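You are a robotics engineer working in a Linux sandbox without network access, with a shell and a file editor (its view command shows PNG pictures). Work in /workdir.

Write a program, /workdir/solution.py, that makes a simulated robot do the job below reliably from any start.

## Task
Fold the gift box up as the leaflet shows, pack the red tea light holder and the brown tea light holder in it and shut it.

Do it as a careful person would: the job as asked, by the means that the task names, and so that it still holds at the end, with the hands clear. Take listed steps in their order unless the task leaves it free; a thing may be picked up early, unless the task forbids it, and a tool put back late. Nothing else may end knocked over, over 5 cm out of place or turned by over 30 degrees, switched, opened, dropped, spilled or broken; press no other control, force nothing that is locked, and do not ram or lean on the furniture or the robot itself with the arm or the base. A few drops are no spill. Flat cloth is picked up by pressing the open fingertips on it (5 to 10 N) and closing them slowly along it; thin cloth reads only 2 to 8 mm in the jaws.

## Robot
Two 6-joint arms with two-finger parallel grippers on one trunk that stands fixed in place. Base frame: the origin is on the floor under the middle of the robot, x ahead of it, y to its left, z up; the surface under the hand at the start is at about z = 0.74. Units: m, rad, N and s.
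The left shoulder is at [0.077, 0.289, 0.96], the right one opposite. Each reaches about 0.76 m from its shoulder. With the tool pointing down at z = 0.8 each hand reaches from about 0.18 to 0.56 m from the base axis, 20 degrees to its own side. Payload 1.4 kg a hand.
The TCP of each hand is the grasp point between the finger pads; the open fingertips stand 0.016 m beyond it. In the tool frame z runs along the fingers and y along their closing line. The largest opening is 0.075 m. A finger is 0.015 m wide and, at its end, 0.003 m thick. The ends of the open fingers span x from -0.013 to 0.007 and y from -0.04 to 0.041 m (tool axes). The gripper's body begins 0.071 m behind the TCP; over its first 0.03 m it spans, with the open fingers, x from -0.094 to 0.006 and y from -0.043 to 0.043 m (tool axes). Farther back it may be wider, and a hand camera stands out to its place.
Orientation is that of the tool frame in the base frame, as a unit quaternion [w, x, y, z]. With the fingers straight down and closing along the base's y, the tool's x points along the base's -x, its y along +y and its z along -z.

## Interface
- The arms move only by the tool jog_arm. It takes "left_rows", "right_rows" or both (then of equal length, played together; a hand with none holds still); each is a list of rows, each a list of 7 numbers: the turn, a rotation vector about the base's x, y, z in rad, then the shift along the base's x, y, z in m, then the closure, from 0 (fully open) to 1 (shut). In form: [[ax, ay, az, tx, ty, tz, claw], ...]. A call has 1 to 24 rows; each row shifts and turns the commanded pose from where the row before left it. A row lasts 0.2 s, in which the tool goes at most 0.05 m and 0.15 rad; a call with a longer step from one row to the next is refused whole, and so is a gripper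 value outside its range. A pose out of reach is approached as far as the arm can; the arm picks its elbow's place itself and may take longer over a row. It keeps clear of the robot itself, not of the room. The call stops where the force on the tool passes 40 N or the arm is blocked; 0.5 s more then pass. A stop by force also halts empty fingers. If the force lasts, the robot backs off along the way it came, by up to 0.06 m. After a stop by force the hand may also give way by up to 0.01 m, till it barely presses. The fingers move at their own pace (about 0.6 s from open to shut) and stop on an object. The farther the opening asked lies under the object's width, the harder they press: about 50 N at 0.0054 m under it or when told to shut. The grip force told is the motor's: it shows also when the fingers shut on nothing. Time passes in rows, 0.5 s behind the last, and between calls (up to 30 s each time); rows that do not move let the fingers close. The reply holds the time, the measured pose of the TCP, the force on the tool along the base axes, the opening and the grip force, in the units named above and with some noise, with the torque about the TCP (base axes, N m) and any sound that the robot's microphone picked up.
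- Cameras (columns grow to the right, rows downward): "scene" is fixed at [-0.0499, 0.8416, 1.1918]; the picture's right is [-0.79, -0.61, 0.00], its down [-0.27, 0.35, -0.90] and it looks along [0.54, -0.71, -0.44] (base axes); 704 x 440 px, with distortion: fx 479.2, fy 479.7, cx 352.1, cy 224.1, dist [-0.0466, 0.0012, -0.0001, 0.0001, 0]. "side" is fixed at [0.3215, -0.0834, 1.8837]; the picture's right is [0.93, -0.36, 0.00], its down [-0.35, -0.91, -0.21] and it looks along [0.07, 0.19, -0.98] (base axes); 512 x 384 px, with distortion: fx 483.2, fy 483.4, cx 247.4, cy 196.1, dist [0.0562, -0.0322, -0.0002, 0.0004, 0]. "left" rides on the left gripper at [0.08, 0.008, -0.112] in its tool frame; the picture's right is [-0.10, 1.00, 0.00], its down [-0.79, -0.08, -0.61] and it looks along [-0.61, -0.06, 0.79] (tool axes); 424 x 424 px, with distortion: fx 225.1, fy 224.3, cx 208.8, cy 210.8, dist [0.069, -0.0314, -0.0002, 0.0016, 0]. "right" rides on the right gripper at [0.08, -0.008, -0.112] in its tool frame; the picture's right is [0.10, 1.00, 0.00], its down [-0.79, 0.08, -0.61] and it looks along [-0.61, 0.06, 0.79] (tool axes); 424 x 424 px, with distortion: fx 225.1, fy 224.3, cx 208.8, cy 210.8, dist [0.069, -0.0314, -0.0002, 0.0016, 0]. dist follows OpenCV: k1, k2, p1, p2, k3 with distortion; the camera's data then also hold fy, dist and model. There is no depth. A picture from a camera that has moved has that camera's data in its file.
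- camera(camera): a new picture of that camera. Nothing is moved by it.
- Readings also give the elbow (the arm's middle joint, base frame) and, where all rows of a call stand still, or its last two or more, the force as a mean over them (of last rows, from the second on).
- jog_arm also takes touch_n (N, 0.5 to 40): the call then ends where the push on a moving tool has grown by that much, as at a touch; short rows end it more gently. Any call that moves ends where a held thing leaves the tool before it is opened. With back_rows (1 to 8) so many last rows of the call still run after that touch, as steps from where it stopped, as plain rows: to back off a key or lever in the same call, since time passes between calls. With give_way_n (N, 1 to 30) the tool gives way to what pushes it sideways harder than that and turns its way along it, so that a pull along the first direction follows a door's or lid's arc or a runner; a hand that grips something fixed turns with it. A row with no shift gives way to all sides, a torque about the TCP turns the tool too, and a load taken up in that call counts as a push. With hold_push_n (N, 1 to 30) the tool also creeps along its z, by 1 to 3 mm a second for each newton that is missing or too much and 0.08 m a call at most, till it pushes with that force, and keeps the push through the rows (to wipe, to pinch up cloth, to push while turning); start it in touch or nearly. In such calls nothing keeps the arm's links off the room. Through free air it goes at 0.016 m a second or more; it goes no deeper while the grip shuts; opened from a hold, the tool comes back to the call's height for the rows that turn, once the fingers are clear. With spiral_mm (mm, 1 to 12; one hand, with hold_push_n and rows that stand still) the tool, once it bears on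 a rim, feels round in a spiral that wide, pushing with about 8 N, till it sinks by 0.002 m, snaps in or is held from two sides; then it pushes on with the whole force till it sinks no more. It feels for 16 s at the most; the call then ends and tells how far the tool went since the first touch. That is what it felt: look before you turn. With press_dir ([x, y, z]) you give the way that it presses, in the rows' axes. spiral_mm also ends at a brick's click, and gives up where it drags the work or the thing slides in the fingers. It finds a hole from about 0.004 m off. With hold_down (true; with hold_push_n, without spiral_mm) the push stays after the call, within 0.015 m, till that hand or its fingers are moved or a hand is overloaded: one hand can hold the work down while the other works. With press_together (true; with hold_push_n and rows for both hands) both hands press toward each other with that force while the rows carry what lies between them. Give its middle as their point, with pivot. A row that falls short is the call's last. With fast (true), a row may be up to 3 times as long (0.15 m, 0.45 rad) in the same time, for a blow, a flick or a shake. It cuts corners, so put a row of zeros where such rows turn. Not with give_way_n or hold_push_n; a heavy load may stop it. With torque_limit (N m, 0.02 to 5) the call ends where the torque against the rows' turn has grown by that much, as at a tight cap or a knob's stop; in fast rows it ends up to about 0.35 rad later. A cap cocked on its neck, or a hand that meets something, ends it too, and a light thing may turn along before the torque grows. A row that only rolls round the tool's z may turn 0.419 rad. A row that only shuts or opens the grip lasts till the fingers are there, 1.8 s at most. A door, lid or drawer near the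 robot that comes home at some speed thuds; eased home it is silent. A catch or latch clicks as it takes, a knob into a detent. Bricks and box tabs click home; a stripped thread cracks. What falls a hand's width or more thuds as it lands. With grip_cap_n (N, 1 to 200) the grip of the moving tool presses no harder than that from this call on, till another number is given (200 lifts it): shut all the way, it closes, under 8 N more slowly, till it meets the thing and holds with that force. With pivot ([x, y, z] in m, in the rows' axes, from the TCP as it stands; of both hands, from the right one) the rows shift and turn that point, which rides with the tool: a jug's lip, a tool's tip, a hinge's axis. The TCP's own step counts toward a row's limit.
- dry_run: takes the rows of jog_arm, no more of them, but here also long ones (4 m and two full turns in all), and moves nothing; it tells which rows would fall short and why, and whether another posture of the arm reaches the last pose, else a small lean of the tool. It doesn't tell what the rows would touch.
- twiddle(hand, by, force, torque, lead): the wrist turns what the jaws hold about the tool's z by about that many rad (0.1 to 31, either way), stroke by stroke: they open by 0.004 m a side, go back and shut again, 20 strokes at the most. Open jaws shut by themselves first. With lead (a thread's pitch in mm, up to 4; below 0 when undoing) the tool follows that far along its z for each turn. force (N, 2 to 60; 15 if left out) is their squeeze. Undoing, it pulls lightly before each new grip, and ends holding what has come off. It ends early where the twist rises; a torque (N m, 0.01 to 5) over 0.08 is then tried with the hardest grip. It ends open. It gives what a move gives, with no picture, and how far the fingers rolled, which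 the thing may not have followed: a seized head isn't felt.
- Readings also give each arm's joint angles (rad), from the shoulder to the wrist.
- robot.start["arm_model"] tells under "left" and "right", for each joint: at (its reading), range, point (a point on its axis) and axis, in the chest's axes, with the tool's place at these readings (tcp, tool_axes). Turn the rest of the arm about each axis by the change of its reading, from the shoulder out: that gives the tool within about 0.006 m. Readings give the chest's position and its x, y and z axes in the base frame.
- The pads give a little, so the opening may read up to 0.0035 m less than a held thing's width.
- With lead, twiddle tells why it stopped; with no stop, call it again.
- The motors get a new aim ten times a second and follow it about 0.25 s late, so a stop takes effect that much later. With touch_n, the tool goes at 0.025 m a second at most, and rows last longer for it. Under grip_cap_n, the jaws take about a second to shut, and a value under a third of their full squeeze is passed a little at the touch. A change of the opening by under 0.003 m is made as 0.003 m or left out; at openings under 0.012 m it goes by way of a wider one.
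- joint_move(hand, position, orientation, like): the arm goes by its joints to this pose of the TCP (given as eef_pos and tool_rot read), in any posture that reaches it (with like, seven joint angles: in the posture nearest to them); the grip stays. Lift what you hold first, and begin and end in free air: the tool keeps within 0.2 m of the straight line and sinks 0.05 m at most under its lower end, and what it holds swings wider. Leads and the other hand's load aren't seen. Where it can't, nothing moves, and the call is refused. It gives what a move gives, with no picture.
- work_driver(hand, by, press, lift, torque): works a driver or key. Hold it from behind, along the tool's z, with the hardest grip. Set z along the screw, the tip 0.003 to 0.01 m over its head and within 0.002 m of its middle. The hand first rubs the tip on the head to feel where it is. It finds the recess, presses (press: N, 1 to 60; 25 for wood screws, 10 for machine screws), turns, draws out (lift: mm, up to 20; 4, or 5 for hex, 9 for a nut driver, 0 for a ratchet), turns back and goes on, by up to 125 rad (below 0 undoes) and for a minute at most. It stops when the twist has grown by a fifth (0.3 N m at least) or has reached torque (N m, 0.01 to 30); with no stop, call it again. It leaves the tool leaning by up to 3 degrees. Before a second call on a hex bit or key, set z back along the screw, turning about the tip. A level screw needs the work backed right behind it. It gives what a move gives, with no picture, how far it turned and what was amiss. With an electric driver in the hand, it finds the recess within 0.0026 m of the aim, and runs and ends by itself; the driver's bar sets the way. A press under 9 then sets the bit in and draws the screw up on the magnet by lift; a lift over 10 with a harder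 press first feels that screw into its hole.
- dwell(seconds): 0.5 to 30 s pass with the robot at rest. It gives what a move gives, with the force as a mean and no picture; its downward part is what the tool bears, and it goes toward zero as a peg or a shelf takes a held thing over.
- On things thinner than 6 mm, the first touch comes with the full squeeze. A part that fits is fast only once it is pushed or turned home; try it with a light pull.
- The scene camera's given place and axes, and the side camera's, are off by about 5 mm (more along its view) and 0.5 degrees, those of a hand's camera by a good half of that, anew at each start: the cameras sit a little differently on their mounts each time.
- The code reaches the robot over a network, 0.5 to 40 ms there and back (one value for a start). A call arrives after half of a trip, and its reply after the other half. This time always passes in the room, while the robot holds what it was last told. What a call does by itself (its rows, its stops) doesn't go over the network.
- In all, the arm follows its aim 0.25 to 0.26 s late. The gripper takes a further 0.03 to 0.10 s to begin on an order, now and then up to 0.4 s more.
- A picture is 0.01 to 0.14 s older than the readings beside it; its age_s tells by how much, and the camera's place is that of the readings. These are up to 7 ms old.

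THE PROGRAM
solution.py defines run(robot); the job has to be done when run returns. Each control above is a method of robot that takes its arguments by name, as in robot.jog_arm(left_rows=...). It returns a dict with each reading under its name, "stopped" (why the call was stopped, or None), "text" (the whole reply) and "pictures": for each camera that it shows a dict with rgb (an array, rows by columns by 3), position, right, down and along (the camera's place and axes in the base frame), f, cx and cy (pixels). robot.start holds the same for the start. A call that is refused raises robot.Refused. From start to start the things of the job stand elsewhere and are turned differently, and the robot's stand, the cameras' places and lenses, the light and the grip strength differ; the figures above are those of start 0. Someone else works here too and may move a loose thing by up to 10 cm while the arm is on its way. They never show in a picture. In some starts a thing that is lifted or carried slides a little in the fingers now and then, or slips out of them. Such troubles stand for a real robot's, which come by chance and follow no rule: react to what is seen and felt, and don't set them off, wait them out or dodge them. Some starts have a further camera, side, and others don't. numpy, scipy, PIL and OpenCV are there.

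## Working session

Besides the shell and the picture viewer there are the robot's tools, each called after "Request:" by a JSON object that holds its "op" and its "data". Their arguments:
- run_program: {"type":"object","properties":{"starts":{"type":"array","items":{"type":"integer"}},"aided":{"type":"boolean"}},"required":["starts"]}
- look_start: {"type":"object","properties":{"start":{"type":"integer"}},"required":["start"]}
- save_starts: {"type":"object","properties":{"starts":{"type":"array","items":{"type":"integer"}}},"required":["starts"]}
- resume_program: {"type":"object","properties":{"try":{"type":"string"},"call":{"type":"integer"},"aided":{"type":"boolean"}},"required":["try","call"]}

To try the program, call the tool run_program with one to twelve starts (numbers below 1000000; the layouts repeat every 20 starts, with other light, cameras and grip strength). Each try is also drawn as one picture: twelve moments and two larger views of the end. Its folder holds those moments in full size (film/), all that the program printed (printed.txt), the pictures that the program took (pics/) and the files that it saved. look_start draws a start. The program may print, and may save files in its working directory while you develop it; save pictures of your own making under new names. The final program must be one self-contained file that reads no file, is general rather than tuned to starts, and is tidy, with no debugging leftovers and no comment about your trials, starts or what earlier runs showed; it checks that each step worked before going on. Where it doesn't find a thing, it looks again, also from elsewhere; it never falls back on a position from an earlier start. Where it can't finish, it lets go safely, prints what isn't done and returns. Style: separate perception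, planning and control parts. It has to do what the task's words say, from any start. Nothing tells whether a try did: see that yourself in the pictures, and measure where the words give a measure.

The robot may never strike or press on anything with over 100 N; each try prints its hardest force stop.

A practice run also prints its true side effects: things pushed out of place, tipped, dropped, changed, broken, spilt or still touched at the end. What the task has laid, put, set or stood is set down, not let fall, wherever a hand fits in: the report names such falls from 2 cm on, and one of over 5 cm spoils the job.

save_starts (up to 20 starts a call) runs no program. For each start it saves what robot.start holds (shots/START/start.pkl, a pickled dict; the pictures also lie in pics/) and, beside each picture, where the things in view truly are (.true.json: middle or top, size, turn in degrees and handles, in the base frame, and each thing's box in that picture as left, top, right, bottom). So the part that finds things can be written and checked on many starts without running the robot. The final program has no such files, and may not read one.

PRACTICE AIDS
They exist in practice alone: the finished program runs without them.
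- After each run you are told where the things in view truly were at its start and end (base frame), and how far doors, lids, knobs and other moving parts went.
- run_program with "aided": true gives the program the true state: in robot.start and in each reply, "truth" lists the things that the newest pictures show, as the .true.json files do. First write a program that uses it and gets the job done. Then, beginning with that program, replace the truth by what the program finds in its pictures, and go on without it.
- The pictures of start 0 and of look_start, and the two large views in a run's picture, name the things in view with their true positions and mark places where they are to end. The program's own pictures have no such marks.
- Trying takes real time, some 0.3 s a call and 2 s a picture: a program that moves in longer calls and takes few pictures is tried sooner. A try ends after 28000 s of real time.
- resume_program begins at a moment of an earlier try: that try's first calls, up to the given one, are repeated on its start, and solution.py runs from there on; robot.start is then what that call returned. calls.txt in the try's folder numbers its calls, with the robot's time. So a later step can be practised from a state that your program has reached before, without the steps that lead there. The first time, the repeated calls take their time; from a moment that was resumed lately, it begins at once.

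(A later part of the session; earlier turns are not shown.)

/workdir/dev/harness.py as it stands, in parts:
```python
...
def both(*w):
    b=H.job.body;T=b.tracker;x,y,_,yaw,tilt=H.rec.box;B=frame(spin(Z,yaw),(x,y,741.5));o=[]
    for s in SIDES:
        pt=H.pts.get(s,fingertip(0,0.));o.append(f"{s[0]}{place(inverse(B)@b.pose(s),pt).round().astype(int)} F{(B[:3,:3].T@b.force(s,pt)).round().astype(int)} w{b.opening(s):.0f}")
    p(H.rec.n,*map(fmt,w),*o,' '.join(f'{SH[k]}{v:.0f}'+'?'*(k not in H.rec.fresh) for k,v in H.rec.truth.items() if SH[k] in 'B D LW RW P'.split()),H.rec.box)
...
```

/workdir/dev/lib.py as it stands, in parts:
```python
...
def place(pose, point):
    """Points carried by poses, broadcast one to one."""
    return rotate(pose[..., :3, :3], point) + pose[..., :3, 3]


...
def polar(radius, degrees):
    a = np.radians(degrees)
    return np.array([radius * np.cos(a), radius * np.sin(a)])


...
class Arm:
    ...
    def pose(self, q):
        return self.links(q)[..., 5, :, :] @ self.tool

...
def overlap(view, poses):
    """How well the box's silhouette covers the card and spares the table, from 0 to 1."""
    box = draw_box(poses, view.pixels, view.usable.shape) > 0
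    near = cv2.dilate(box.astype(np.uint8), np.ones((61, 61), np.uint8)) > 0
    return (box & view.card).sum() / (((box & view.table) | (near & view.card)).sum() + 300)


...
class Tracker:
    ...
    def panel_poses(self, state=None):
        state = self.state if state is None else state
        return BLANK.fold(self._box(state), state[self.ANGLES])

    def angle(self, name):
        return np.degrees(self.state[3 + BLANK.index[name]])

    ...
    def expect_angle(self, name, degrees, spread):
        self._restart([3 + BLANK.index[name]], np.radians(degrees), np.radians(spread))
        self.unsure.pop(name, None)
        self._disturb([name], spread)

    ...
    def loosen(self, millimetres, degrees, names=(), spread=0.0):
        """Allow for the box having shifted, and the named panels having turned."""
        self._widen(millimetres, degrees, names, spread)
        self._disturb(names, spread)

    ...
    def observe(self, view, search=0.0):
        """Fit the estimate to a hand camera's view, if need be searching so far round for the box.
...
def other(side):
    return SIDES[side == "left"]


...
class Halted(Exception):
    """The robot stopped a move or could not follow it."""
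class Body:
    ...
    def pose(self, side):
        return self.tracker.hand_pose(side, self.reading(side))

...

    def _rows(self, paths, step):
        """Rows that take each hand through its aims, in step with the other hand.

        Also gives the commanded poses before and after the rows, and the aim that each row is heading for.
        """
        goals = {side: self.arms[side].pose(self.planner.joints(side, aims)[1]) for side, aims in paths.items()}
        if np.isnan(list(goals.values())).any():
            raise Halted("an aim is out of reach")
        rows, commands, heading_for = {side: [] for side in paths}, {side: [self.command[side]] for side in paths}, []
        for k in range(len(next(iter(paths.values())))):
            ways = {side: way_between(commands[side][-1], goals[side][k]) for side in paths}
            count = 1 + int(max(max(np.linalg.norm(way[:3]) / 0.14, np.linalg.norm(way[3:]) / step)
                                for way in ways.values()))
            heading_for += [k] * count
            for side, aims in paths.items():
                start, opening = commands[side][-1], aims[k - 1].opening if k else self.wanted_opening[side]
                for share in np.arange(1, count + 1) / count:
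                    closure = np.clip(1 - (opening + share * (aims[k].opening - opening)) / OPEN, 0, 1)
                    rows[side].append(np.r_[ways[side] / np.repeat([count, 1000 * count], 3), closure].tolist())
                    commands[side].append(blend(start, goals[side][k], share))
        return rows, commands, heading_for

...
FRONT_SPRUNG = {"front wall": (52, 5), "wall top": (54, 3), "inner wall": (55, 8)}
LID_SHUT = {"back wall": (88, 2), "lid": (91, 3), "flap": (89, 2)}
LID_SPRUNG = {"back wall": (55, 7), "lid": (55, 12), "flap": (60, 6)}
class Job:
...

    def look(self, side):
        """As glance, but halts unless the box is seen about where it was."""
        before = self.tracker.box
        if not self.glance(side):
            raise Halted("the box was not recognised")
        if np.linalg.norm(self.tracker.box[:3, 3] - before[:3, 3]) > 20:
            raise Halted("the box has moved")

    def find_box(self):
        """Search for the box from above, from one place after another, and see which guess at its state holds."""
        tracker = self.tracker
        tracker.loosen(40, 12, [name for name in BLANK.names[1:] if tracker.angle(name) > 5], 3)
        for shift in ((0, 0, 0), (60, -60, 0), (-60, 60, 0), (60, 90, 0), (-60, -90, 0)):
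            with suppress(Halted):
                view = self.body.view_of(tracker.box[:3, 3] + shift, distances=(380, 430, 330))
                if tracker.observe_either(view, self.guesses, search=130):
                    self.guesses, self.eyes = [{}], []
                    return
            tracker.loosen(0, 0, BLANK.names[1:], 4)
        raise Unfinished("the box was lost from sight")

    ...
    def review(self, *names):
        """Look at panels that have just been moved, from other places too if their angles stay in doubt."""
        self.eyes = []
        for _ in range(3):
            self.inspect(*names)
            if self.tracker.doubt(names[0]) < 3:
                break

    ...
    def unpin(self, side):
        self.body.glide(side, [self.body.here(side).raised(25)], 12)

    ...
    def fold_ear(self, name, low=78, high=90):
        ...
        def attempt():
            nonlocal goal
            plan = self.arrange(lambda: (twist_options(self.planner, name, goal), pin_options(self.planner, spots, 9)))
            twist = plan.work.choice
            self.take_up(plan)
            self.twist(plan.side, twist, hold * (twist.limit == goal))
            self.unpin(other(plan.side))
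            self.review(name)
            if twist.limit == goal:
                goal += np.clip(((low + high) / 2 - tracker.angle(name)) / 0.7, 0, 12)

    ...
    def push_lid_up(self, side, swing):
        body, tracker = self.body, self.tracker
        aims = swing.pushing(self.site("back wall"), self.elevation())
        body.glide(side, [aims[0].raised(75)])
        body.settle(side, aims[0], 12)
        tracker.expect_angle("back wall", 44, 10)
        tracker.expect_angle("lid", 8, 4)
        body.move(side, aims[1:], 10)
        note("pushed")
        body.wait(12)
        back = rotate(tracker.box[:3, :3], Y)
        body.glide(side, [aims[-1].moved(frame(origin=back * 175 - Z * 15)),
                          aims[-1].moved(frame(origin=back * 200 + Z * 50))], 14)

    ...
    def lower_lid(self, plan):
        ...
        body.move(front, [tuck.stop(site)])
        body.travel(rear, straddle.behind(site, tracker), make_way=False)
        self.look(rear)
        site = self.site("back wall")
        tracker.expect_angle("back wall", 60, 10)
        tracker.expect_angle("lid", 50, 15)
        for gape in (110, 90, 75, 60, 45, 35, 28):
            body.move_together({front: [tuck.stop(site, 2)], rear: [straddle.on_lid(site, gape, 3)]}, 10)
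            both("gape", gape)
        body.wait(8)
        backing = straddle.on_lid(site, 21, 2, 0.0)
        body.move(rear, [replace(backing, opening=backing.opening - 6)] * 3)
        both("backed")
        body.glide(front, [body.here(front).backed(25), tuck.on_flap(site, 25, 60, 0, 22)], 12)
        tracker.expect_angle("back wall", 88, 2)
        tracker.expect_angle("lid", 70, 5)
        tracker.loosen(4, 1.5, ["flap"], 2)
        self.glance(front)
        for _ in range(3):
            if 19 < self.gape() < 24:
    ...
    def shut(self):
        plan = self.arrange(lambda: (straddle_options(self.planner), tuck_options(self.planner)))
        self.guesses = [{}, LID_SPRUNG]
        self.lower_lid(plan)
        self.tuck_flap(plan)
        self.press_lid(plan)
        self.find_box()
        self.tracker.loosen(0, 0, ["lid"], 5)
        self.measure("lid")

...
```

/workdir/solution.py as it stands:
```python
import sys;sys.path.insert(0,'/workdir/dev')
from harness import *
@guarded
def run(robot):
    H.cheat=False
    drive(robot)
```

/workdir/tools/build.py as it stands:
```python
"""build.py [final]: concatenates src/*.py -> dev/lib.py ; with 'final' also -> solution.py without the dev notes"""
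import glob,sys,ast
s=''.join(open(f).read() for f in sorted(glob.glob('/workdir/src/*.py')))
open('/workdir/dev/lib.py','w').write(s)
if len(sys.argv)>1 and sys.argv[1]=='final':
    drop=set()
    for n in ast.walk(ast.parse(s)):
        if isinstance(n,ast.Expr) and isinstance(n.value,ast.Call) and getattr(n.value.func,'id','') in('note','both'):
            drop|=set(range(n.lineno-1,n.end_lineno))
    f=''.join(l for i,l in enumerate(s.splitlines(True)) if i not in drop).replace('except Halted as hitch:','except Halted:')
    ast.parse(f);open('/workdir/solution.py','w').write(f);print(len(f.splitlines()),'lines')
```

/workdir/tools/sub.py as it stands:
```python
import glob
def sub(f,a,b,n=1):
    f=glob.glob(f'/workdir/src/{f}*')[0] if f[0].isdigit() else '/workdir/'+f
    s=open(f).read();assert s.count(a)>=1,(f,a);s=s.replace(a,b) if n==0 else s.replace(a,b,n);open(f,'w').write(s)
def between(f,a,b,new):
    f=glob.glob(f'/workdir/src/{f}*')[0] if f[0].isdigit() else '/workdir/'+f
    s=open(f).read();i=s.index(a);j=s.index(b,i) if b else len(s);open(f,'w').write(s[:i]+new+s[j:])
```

View /workdir/view/m.png

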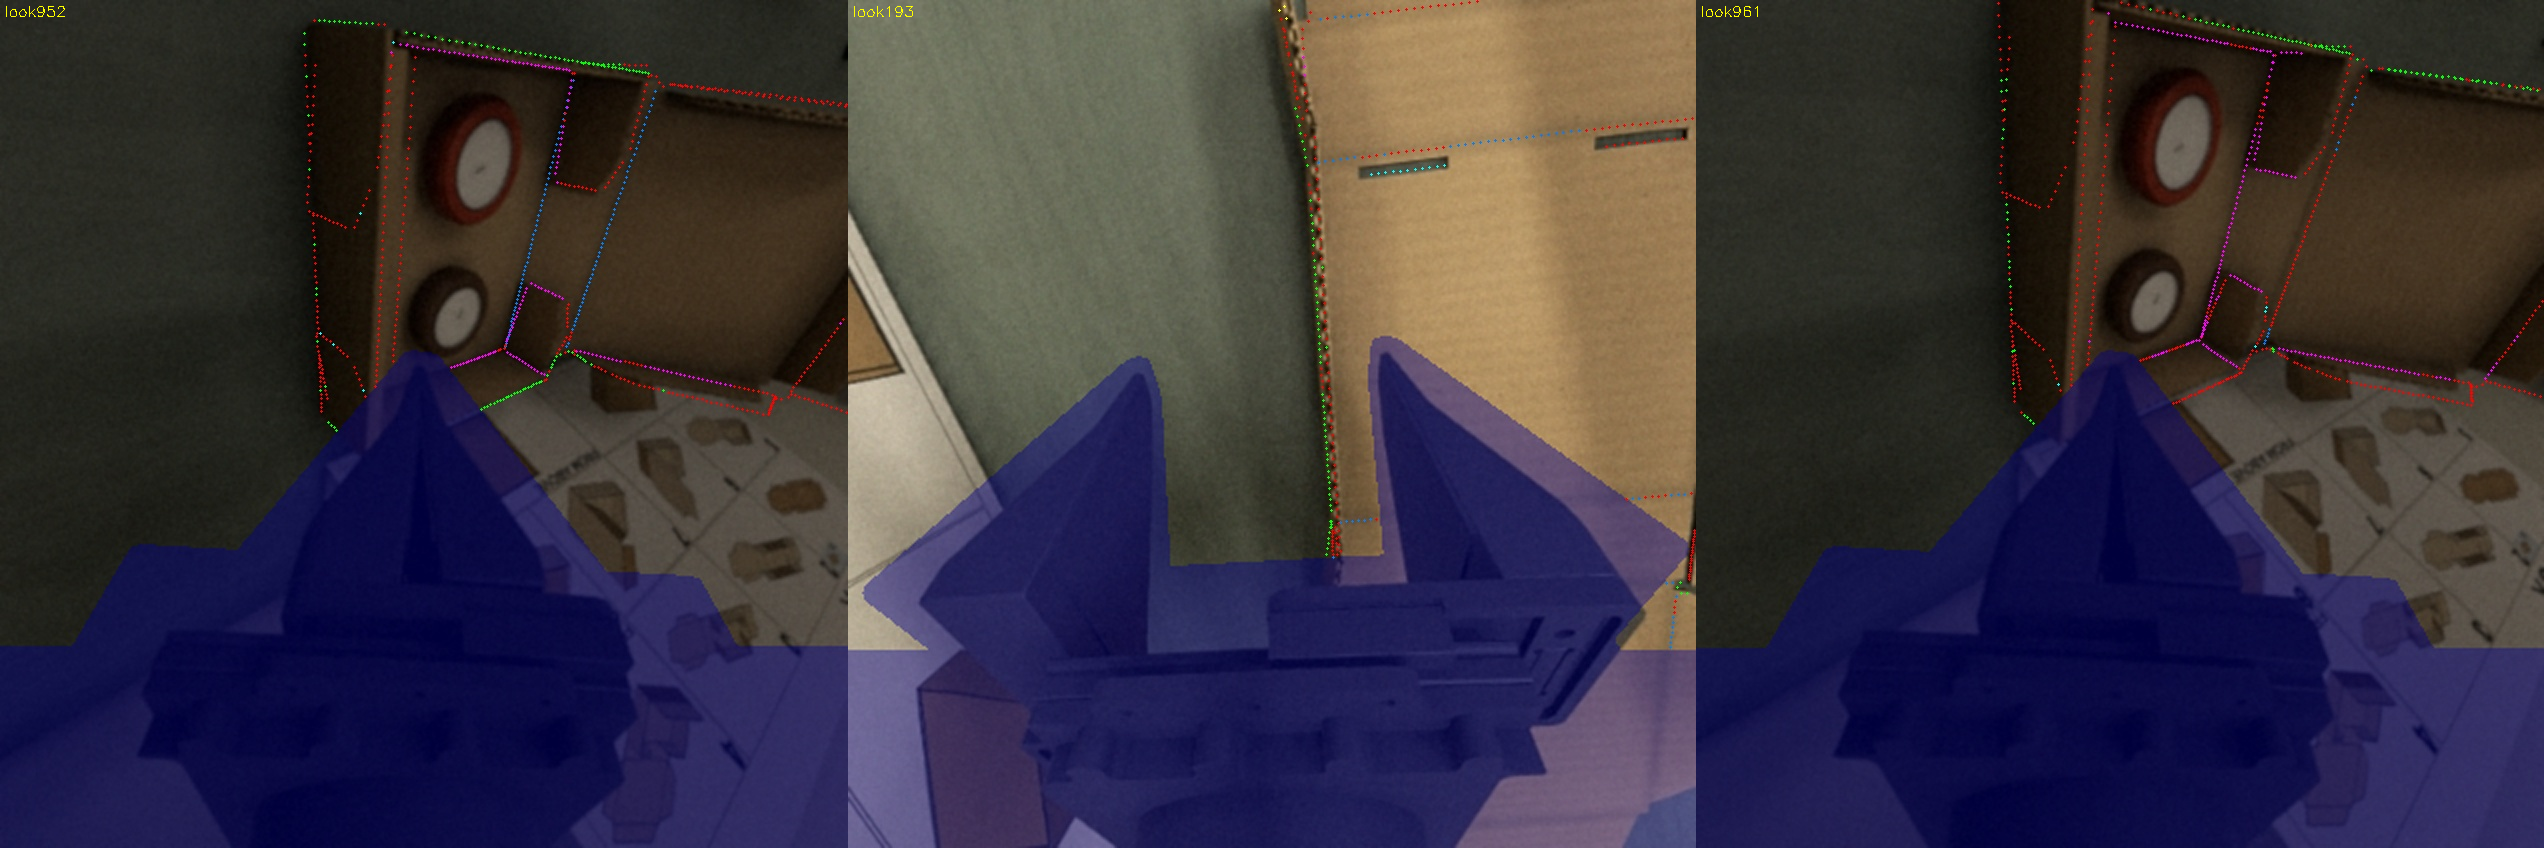

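```bash
cd /workdir && sed -n '/^class Straddle/,/^class Grasp/p' src/50_planning.py; sed -n '/    def _suspect/,/    def observe(self/p' src/30_tracker.py; W=140 tools/k 095_start45 725 793 | grep "look\|MARK" | sed -E 's/ (LF|RF|T|I|RB|LB)=[^ ]*//g'; grep "^193" runs/095_start49/out.txt | cut -c1-200
```

```text
class Straddle:
    """One finger swings the lid down while the other comes to back the box from behind.

    Points are in the frame of the back wall's crease; `gape` is the angle by which the lid is open.
    """

    flip: int
    pitch: float
    along: float
    roll: float

    LEVER = 58.0

    def aim(self, site, tip, opening=OPEN, force=(0, 0)):
        return tip_aim(site, (tip[0], self.along, tip[1]), attitude(self.flip, self.roll, self.pitch), opening,
                       -self.flip, (force[0], 0, force[1]))

    def on_lid(self, site, gape, press=0.0, backing=None):
        tip = LID_HINGE + polar(self.LEVER, 180 - gape) + polar(HALF_CARD + 1, 90 - gape)
        opening = OPEN if backing is None else (HALF_CARD - tip[0]) / np.cos(np.radians(self.roll))
        return self.aim(site, tip, opening, polar(press, 270 - gape) - (backing or 0, 0))

    def behind(self, site, tracker):
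        hinge = polar(LID_HINGE[1], tracker.angle("back wall"))
        slope = np.tan(np.radians(tracker.angle("back wall") + tracker.angle("lid")))
        return self.aim(site, (max(hinge[0] + (112 - hinge[1]) / slope + 16, 70), 112))


def straddle_options(planner):
    site, options = BLANK.crease_frame(planner.tracker.panel_poses(), "back wall"), []
    for flip, pitch, along, roll in product((1, -1), (0, -12, 12, -24, 24), (0, -30, 30), (-32,)):
        straddle = Straddle(flip, pitch, along, roll)
        aims = [straddle.behind(site, planner.tracker), straddle.on_lid(site, 90, 2), straddle.on_lid(site, 25, 3, 4),
                straddle.on_lid(site, 0, 5)]
        options.append(Option(straddle, aims, abs(pitch) / 100 + abs(along) / 400))
    return options


@dataclass
class Tuck:
    """Shut fingers stop the box from the front, then push the flap in over the front wall.

    Points are in the frame of the back wall's crease.
    """

    flip: int
    pitch: float
    along: float
    roll: float

    def aim(self, site, tip, push=0.0):
        return tip_aim(site, (tip[0], self.along, tip[1]), attitude(self.flip, self.roll, self.pitch), 0.0,
                       force=(push, 0, 0))

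    def stop(self, site, push=0.0, back_off=0.0):
        return self.aim(site, (-167.5 - back_off, 36), push)

    def on_flap(self, site, gape, angle, push=0.0, back_off=0.0):
        way = 180 - gape + angle
        tip = LID_HINGE + polar(LID_LENGTH, 180 - gape) + polar(28, way) + polar(4 + back_off, way - 90)
        return self.aim(site, tip, push)

    def on_lid(self, site, height, press=0.0):
        aim = self.aim(site, (22 - LID_LENGTH, LID_HINGE[1] + HALF_CARD + height))
        return replace(aim, force=-press * Z)


def tuck_options(planner):
    site, options = BLANK.crease_frame(planner.tracker.panel_poses(), "back wall"), []
    for flip, pitch, along, roll in product((1, -1), (0, -12, 12, -24, 24), (0, -25, 25), (40,)):
        tuck = Tuck(flip, pitch, along, roll)
        aims = [tuck.stop(site, 0, 15).raised(60), tuck.stop(site, 3), tuck.on_flap(site, 25, 60, 0, 22),
                tuck.on_flap(site, 18, 112, 5), tuck.on_lid(site, 0, 8)]
        options.append(Option(tuck, aims, abs(pitch) / 100 + abs(along) / 400))
    return options


@dataclass
class Grasp:
    def _suspect(self, state, view):
        """Mark the panels as unsure whose plain edges are missing from the view."""
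        edges = Edges(view, self.panel_poses(state), self._sure_panels()[BLANK.edge_panel])
        plain = (edges.kind <= edges.DARK_BAND) & (edges.trust > 0.5) & edges.uncovered()
        missing = ~edges.match(3.0)[0]
        for i, name in enumerate(BLANK.names):
            own = missing[plain & (edges.panel == i)]
            raised = self.panel_poses(state)[i, 2, 2] < 0.995
            if raised and len(own) >= 10 and own.mean() > 0.7:
                self.unsure.setdefault("wall top" if name == "inner wall" else name, (self.angle(name), 15))

    def observe(self, view, search=0.0):
731 look l q0.81/0.93 j[-1 3 -3] B=40~(43) D=10~(7) err [-1 7 1]
731 === MARK B t 2007 RW96 P60 D7 I90 T90 B43 F89 LW94 (349, -8, 0, -1.0, 0)
736 look r q0.75/0.99 j[5 3 1] B=56~(43) D=13~(7) err [-6 5 1]
756 === MARK H1 t 2056 RW96 P60 D6 I90 T90 B42 F89 LW94 (349, -5, 0, -1.0, 0)
761 look r q0.86/0.98 j[-1 -4 -1] B=41~(42) D=12~(6) err [-5 4 1]
784 === MARK H2 t 2115 RW96 P60 D6 I90 T90 B42 F89 LW94 (350, -4, 0, -1.0, 0)
787 look r q0.65/0.95 j[-2 -2 1] B=56~(42) D=7~(6) err [-5 4 1]
793 look l q0.63/0.70 j[-8 -3 -1] B=41(38) D=7(6) P=61(70) err [-4 6 -1]
193   look l q0.53/0.97 j[0 0 0]  err [-6 -3 -1]
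193 HITCH the box was not recognised | l [115.   -6.5  67.1] F[0 0 0] f3 w75 g0 | R86 RB-10 RF-9
```

```bash
cd /workdir && cat > /tmp/e.py <<'EOF'
from sub import *
sub('50','''        hinge = polar(LID_HINGE[1], tracker.angle("back wall"))
        slope = np.tan(np.radians(tracker.angle("back wall") + tracker.angle("lid")))
        return self.aim(site, (max(hinge[0] + (112 - hinge[1]) / slope + 16, 70), 112))''','''        wall = min(tracker.angle("back wall"), 43)
        hinge, slope = polar(LID_HINGE[1], wall), np.tan(np.radians(wall + np.clip(tracker.angle("lid"), 0, 6)))
        return self.aim(site, (min(hinge[0] + (112 - hinge[1]) / max(slope, 0.5) + 16, 160), 112))''')
sub('70','LID_SHUT = {','BACK_RAISED = {"back wall": (43, 3), "lid": (6, 3)}\nLID_SHUT = {')
sub('70','''        tracker.expect_angle("back wall", 44, 10)
        tracker.expect_angle("lid", 8, 4)
''','''        self.guesses = [BACK_RAISED, {}]
        tracker.loosen(2, 1, ["back wall"], 15)
''')
sub('70','''        self.unpin(other(plan.side))
        self.review("back wall", "lid")''','''        self.unpin(other(plan.side))
        self.find_box()''')
between('70','    def look(self','    def find_box','''    def look(self, side):
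        """As glance, but halts unless the box is seen about where it was."""
        before, view = self.tracker.box, self.body.view(side)
        if not self.tracker.observe(view) and overlap(view, self.tracker.panel_poses()) < 0.92:
            raise Halted("the box was not recognised")
        if np.linalg.norm(self.tracker.box[:3, 3] - before[:3, 3]) > 20:
            raise Halted("the box has moved")

''')
sub('70','''            both("gape", gape)
''','''            both("gape", gape)
            if body.lag(rear) > 35:
                raise Halted("the lid does not come down")
''')
sub('70','self.guesses = [{}, LID_SPRUNG]','self.guesses = [{}, BACK_RAISED, LID_SPRUNG]')
sub('60','''    def _rows(self''','''    def lag(self, side):
        """How far a hand's point is from where it was last sent."""
        sent = self.holding[side]
        return np.linalg.norm(place(self.pose(side), sent.point) - place(sent.pose, sent.point))

    def _rows(self''')
EOF
PYTHONPATH=tools python3 /tmp/e.py; grep -h "gape" runs/095_start{41,60,74}/out.txt | cut -c1-75 | awk '{print $2,$3,$4,$5,$6,$7,$8,$9,$10,$11}' | head -14; for s in 41 42 45 46 47 49 51 53 55 60 74; do grep -h "HALT" runs/095_start$s/out.txt | grep -v "left the tool" | sed -E "s/^/$s: /; s/; the commanded[^|]*//; s/\(the readings[^|]*//; s/stopped in //" | cut -c1-150; done
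```

```text
gape 110 l[ 11 86 109] F[0 0 0] w75
gape 90 l[ 10 68 110] F[0 0 0] w75
gape 75 l[ 10 54 109] F[0 0 0] w75
gape 60 l[ 12 43 104] F[ 0 -2 -2]
gape 45 l[11 31 95] F[ 0 -1 -3] w75
gape 35 l[11 25 88] F[ 0 -1 -3] w75
gape 28 l[11 21 81] F[ 0 -1 -3] w75
gape 110 l[-18 90 108] F[0 0 0] w75 r[-13
gape 90 l[-18 72 108] F[0 0 0] w75 r[-13
gape 75 l[-18 61 106] F[ 0 -1 0] w75
gape 60 l[-18 51 101] F[ 0 -3 -2] w75
gape 45 l[-18 38 90] F[ 0 -1 -2] w75
gape 35 l[-17 32 83] F[ 0 -1 -2] w75
gape 28 l[-17 27 76] F[ 0 0 -2] w75
41: 282 HALT row 9 (row 9: the arm would meet the robot's body; short by 0.007 m and 0.07 rad) | l [-59.2  84.8 155.6] F[ 0  0 -3] f5 w75 g0 | RB-18 R
41: 284 HALT row 5 (row 5: the arm would meet the robot's body; short by 0.004 m and 0.017 rad) | l [-54.8  82.3 158.2] F[ 0  0 -3] f1 w75 g0 | RB-18 
41: 286 HALT row 6 (row 6: the arm would meet the robot's body; short by 0.003 m and 0.017 rad) | l [-45.8  78.4 160.2] F[ 0  0 -3] f4 w75 g0 | RB-18 
41: 600 HALT row 1 (left hand): the force on the tool passed its limit at 40 N | l [-62.9 211.1   4.1] F[0 0 0] f1 w72 g0 | RB83 R90? LB82 RW95 L90 F8
41: 613 HALT row 3 (left hand): the force on the tool passed its limit at 40 N | l [-60.6 213.4   4.4] F[0 0 0] f0 w66 g0 | RB83 R90? LB82 RW95 L90 F8
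41: 617 HALT row 13 (row 13: the arm would meet the robot's body; short by 0.003 m and 0.087 rad) | l [-110.7  187.2  110.7] F[ 0 -1 -3] f3 w75 g0 | R
41: 619 HALT row 4 (row 4: the arm would meet the robot's body; short by 0.004 m and 0.087 rad) | l [-98.3 185.7 119. ] F[ 0  0 -1] f2 w75 g0 | RB83 R
41: 621 HALT row 6 (row 6: the arm would meet the robot's body; short by 0.005 m and 0.07 rad) | l [-83.6 183.4 127.6] F[ 0 -2 -4] f4 w75 g0 | RB83 R9
42: 30 HALT row 13 (left hand): the arm was blocked (hand on something outside)| l [79.4 -4.7  3.4] F[0 0 0] f3 w51 g0 | R15
42: 44 HALT row 13 (left hand): the arm was blocked (hand on something outside)| l [74.  -5.2  4.1] F[0 0 0] f3 w50 g0 | R23
42: 59 HALT row 14 (left hand): the arm was blocked (hand on something outside)| l [72.  -4.4  4.9] F[0 0 0] f2 w49 g0 | R29
42: 230 HALT row 12 (left hand): the arm was blocked (hand on something outside)| l [  -1.3 -125.8    4.1] F[0 0 0] f2 w54 g0 | RB-10 R87 LB-13 L87 RF
42: 247 HALT row 13 (left hand): the arm was blocked (hand on something outside)| l [  -1.9 -122.9    4.5] F[0 0 0] f1 w54 g0 | RB-10 R87 LB-13 L87 RF
42: 713 HALT row 14 (left hand): the arm was blocked (hand on something outside)| l [ 68.1 217.4   5.1] F[0 0 0] f2 w48 g0 | RB83 R90 LB83 L90 RW25 F8
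42: 727 HALT row 15 (left hand): the arm was blocked (hand on something outside)| l [ 56.4 221.1   1.1] F[0 0 0] f2 w38 g0 | RB83 R90 LB83 L90 RW35 F8
45: 604 HALT row 18 (row 18: the arm would meet the robot's body; short by 0.002 m and 0.087 rad) | l [-114.6  183.3  118.5] F[ 2 -2 -6] f3 w75 g0 | R
46: 115 HALT row 13 (left hand): the arm was blocked (hand on something outside)| l [78.4 25.2  3.8] F[0 0 0] f1 w52 g0 | LB-13 L87 R18 LF-13?
46: 146 HALT row 14 (left hand): the arm was blocked (hand on something outside)| l [70.9 25.3  4.6] F[0 0 0] f1 w40 g0 | LB-13 L86 R42 LF-13?
46: 601 HALT row 2 (left hand): the force on the tool passed its limit at 40 N | l [-61.  218.4   3.6] F[0 0 0] f2 w70 g0 | LB83 L90 RB83 R90 LF90 F89
47: 473 HALT row 3 (row 3: the arm would meet the other arm; short by 0.018 m and 0.0 rad) | r [  52.  -104.    32.5] F[ 0  0 -1] f1 w1 g0 | I3 T11 RB
47: 474 HALT row 5 (row 5: the arm would meet the other arm; short by 0.003 m and 0.0 rad) | l [-33.3 -30.5 132.1] F[0 0 1] f2 w75 g0 | I3 T11 RB-12 R
47: 477 HALT row 1 (row 1: the arm would meet the other arm; short by 0.011 m and 0.0 rad) | l [-33.3 -30.6 132.4] F[0 0 0] f2 w75 g0 | I3 T11 RB-12 R
47: 480 HALT row 1 (row 1: the arm would meet the other arm; short by 0.011 m and 0.0 rad) | l [-33.3 -30.7 132.6] F[0 0 0] f2 w75 g0 | I3 T11 RB-12 R
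47: 483 HALT row 1 (row 1: the arm would meet the other arm; short by 0.016 m and 0.0 rad) | l [-33.2 -30.8 132.7] F[0 0 0] f2 w75 g0 | I3 T11 RB-12 R
47: 486 HALT row 1 (row 1: the arm would meet the other arm; short by 0.014 m and 0.0 rad) | l [-33.2 -30.8 132.8] F[0 0 0] f3 w75 g0 | I3 T11 RB-12 R
49: 30 HALT row 13 (left hand): the arm was blocked (hand on something outside)| l [75.  -1.1  2.9] F[0 0 0] f2 w51 g0 | R16
49: 44 HALT row 14 (left hand): the arm was blocked| l [76.3 -1.5  4.3] F[0 0 0] f3 w48 g0 | R26
49: 92 HALT row 15 (left hand): the arm was blocked| l [53.5 -3.3 13.1] F[0 0 0] f4 w22 g1 | R114
49: 789 HALT row 11 (row 11: the arm would meet the robot's body; short by 0.008 m and 0.14 rad) | l [-91.5 164.6 131.5] F[ 0 -1 -3] f1 w75 g0 | L89 L
51: 145 HALT row 13 (left hand): the arm was blocked (hand on something outside)| l [77.7 -5.5  6.5] F[0 0 0] f2 w48 g0 | LB-6 L85 LF-6 R28
51: 164 HALT row 13 (left hand): the arm was blocked (hand on something outside)| l [75.6 -5.1  5.5] F[0 0 0] f2 w45 g0 | LB-6 L85 LF-6 R39
55: 26 HALT row 1 (left hand): the force on the tool passed its limit at 40 N | l [72.  26.8  7.7] F[0 0 0] f0 w75 g0 | 
55: 42 HALT row 11 (right hand): the arm was blocked (hand on something outside)| r [72.7 -1.4  1.2] F[0 0 0] f0 w53 g0 | R2
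55: 57 HALT row 10 (right hand): the arm was blocked (hand on something outside)| r [77.7  0.5  3.8] F[0 0 0] f0 w51 g0 | R17
55: 72 HALT row 10 (right hand): the arm was blocked (hand on something outside)| r [74.5  2.6  6.1] F[0 0 0] f3 w49 g0 | R26
55: 88 HALT row 10 (right hand): the arm was blocked| r [71.4 -0.4  5.2] F[0 0 0] f1 w45 g0 | R39
55: 103 HALT row 14 (right hand): the arm was blocked (hand on something outside)| r [67.1  1.9 10.2] F[0 0 0] f3 w24 g3 | R91
55: 543 HALT row 15 (left hand): the arm was blocked (hand on something outside)| l [ 60.8 212.9   5.5] F[0 0 0] f2 w33 g0 | L90 LB83 LF90? F89? T95? 
60: 125 HALT row 12 (left hand): the arm was blocked (hand on something outside)| l [73.9 47.   5.8] F[0 0 0] f3 w52 g0 | LB-12 L87 LF-12? R30
60: 209 HALT row 13 (left hand): the arm was blocked (hand on something outside)| l [   0.8 -129.1    4.8] F[0 0 0] f2 w54 g0 | LB-12 L87 LF-12 I3 T5 
60: 226 HALT row 13 (left hand): the arm was blocked (hand on something outside)| l [  -0.7 -123.1    4.5] F[0 0 0] f2 w54 g0 | LB-12 L87 LF-12 I10 T7
74: 30 HALT row 14 (left hand): the arm was blocked (hand on something outside)| l [79.2 -2.1  3.1] F[0 0 0] f2 w52 g0 | R16
74: 44 HALT row 4 (left hand): the force on the tool passed its limit at 40 N | l [65.9  1.1  2.5] F[0 0 0] f1 w63 g0 | R18
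74: 59 HALT row 16 (left hand): the arm was blocked| l [70.   2.5 -1.8] F[0 0 0] f2 w47 g0 | R29
74: 78 HALT row 16 (left hand): the arm was blocked (hand on something outside)| l [73.1  3.4  1. ] F[0 0 0] f4 w44 g0 | R31
74: 97 HALT row 11 (left hand): the arm was blocked (hand on something outside)| l [74.8 -3.6  4.5] F[0 0 0] f2 w44 g0 | R36
74: 126 HALT row 13 (left hand): the force on the tool passed its limit at 40 N | l [62.9 -3.6  8.1] F[0 0 0] f2 w33 g0 | R74
74: 393 HALT row 10 (row 10: the arm would meet the robot's body; short by 0.004 m and 0.087 rad) | l [-86.1  84.6 134.2] F[ 1 -1 -5] f2 w75 g0 | LF83
74: 395 HALT row 8 (row 8: the arm would meet the robot's body; short by 0.003 m and 0.017 rad) | l [-81.8  84.4 142.5] F[ 2 -1 -5] f2 w75 g0 | LF83 L
74: 397 HALT row 9 (row 9: the arm would meet the robot's body; short by 0.004 m and 0.017 rad) | l [-80.   84.4 142.5] F[0 0 0] f1 w75 g0 | LF83 L86 
74: 398 HALT row 6 (row 6: the arm would meet the robot's body; short by 0.006 m and 0.0 rad) | l [-80.7  86.1 145.3] F[-1  1  3] f3 w75 g0 | LF83 L86
```

```bash
cd /workdir && python3 tools/build.py; N=200 tools/g 095_start42 | awk '$1>387 && $1<630' | grep "plan\|slide\|carry\|eased\|pressed\|back\|MARK\|HALT\|raised 93\|squeezed" | cut -c1-100; echo; W=150 tools/k 095_start46 255 366 | grep -v " look.*err.*xx" | grep "plan\|slide\|turned\|look" | cut -c1-130 | tail -22
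```

```text
397 plan right 0 RollOver(flip=-1, pitch=-12, along=-13, roll=-42, turn=40) [-31. 20. 1] | l [-29 -
431 back | r [-15. -127. 14] F[1 0 -1] w2 g56 | F11 T73 I7
438 plan right 0 RollOver(flip=-1, pitch=0, along=0, roll=-42, turn=0.0) [0. 54 4. ] | r [1 -93. 1
454 raised 93 | r [-1 -82 40] F[2 4 2] w75 g0 | F86 T66 I9
455 raised 93 | r [3. -79 42] F[2 4 2] w75 g0 | F89 RF94 T64 LF94 I9
465 squeezed | r [10 -71 51] F[-1 4 -12] w0 g42 | F90 T96 I8
467 eased 0 | r [10 -71 52] F[-1 2 -19] w17 g1 | F90 T96 I8
468 squeezed | r [10 -71 51] F[0 4 -13] w0 g43 | F90 T96 I8
470 eased 0 | r [10 -73 52] F[-1 3 -20] w17 g2 | F87 T97 I8
471 squeezed | r [10 -70 51] F[0 4 -14] w0 g44 | F90 T96 I8
473 eased 0 | r [10 -71 52] F[-1 2 -22] w16 g2 | F89 T96 I8
474 squeezed | r [11 -70 51] F[0 4 -15] w0 g43 | F90 T96 I8
476 eased 0 | r [10 -70 52] F[-1 2 -23] w16 g2 | F90 T96 I8
477 squeezed | r [11 -69 51] F[0 4 -14] w0 g43 | F90 T96 I8
479 eased 0 | r [10 -69 52] F[-1 2 -24] w16 g2 | F90 T97 I8
486 plan right 0 RollOver(flip=-1, pitch=0, along=0, roll=-42, turn=0.0) [-0. 54 4. ] | l [2. 46 2
505 raised 93 | r [-1 -83 36] F[1 1 2] w75 g0 | F83 T68 I13
506 raised 93 | r [-1 -83 36] F[1 1 3] w75 g0 | F84 T68 I13
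516 squeezed | r [8. -71 51] F[0 4 -13] w0 g41 | F91 T91 I12
518 eased 0 | r [7 -70 52] F[-1 2 -19] w16 g1 | F90 T96 I12
519 squeezed | r [8 -70 51] F[0 3 -12] w0 g43 | F90 T96 I12
521 eased 0 | r [7 -70 52] F[-1 2 -19] w17 g2 | F90 T96 I12
522 squeezed | r [8 -69 51. ] F[0 3 -12] w0 g43 | F90 T96 I12
524 eased 0 | r [7 -68 51] F[-1 2 -20] w17 g2 | F91 T97 I13
525 squeezed | r [8 -67 50] F[0 3 -11] w0 g43 | F91 T98 I14
527 eased 0 | r [7 -66 50] F[-1 2 -19] w17 g2 | F91 T99 I17
528 squeezed | r [8 -67 49] F[-1 3 -11] w0 g43 | F91 T98 I17
530 eased 0 | r [7 -65 50] F[-1 2 -21] w17 g2 | F91 T99 I17
537 plan right 0 RollOver(flip=-1, pitch=0, along=0, roll=-42, turn=0.0) [-0. 54 4. ] | l [6 42 2
553 raised 93 | r [-0 -84 37] F[1 2 2] w75 g0 | F82 T68 I13
554 raised 93 | r [-0 -83 38] F[1 2 2] w75 g0 | F84 T68 I13
564 squeezed | r [4 -73 51] F[0 4 -13] w0 g43 | F90 T93 I10
566 eased 0 | r [3 -74 52] F[0 2 -20] w16 g2 | F88 T96 I10
567 squeezed | r [4 -72 51] F[0 4 -15] w0 g43 | F90 T95 I10
569 eased 0 | r [4 -73 52] F[0 2 -21] w16 g2 | F88 T96 I10
570 squeezed | r [4 -72 51] F[0 4 -14] w0 g43 | F90 T95 I10
572 eased 0 | r [3 -74 52] F[0 2 -25] w16 g2 | F88 T96 I10
573 squeezed | r [4 -72 51. ] F[0 4 -15] w0 g44 | F90 T95 I10
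575 eased 0 | r [4. -74 52] F[0 2 -23] w16 g2 | F88 T96 I10
576 squeezed | r [5. -72 51] F[0 4 -14] w0 g43 | F90 T95 I10
578 eased 0 | r [4 -73 52] F[0 2 -23] w17 g2 | F89 T96 I10
584 plan right 0 RollOver(flip=-1, pitch=0, along=0, roll=-42, turn=0.0) [0. 54 4. ] | l [4 50 2
602 raised 93 | r [0 -84 40] F[1 2 1] w75 g1 | F81 T68 I13
603 raised 93 | r [0. -82 40] F[1 3 0] w75 g0 | F83 T68 I13
613 squeezed | r [-2. -72 1] F[0 1 1] w8 g57 | F90 T70 I110
615 eased 2 | r [-2 -82 3] F[0 2 -6] w15 g0 | F90 T81 I98
621 pressed 2 | r [0 -72 50] F[0 0 -1] w0 g43 | F89 T95 I84
627 === MARK R t 1578 F89 T95 I84 (340, 106, 0, 15.0, 0)
627 plan left 0 Stroke(length=39.7, flip=1, pitch=24, along=15, roll=32, press=20, grip=13) None | l

255 look r q0.95/0.97 j[-1 -2 1] T=15(6) I=-1(9) LF=82(84) err [-3 -1 -1]
255 slide left Pinch(name='far side', 1, p0, a0) [294. 197.] -15.0 0.7 | r [-73.1 -54.3 145.8] f3 w75 g0 | LB-13 RB-24 T6 I9 RF-24
258 look l q0.86/0.98 j[0 1 -2] T=14(6) I=-1(9) err [-3 -1 -1]
266 look l q0.92/0.96 j[-2 -2 -3] T=15(6) I=-1(9) err [-4 1 -1]
266 plan right 0.8 Twist(name='far front ear', 1, p0, limit=105) [0. 109. 1.5] | l [26.6 -33.8 127.8] f1 w75 g0 | LB-13 RB-24 T6 I
269 look l q0.95/0.99 j[0 1 3] err [-4 0 -1]
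276 look r q0.82/0.94 j[-4 3 -2] T=15(6) I=-0(9) err [-4 0 -1]
285 turned 105 | r [48. -65.5 35.3] F[0 1 -3] f13 w2 g18 | LB-13 RB-24 T6 I9 RF104
292 look l q0.93/0.98 j[-1 1 0] T=15(6) I=-1(9) RF=52~(52) err [-3 0 -1]
294 look l q0.95/0.99 j[1 -1 -2] T=15(6) I=-1(9) RF=53(52) err [-3 -1 -1]
329 slide left Pinch(name='far side', 1, p0, a0) [312. 98.] -15.0 0.8 | r [212.3 -216. 187.3] f9 w75 g0 | LB-13 RB-24 T6 I9 RF52
332 look l q0.82/0.97 j[-1 0 1] T=15(6) I=-1(9) err [-3 -1 -1]
339 look l q0.91/0.95 j[1 -3 -2] T=15(6) I=-1(9) err [-4 -1 0]
339 plan right 0.9 Twist(name='far front ear', 1, p12, limit=140.71884152352033) [-50. 109. 1.5] | l [29.3 -34. 128.9] f5 w75 g0 |
342 look l q0.95/0.99 j[-1 0 4] err [-4 -1 0]
349 look r q0.76/0.99 j[3 -1 2] T=15(6) I=-1(9) err [-5 -1 0]
356 turned 140.7 | r [61.8 -44.9 35.2] F[0 1 -1] f6 w2 g18 | LB-13 RB-24 T6 I9 RF140
364 look l q0.95/0.99 j[-1 2 -2] T=15(6) I=-1(9) RF=83~(84) err [-4 -2 0]
366 look l q0.96/0.99 j[0 0 0] T=15(6) I=-1(9) RF=84(84) err [-4 -2 0]
366 plan left 0.8 Twist(name='near back ear', -1, p0, limit=140.71884152352033) [54. -105. 1.5] | l [52.3 -54.4 152.7] f3 w75 g0 |
```

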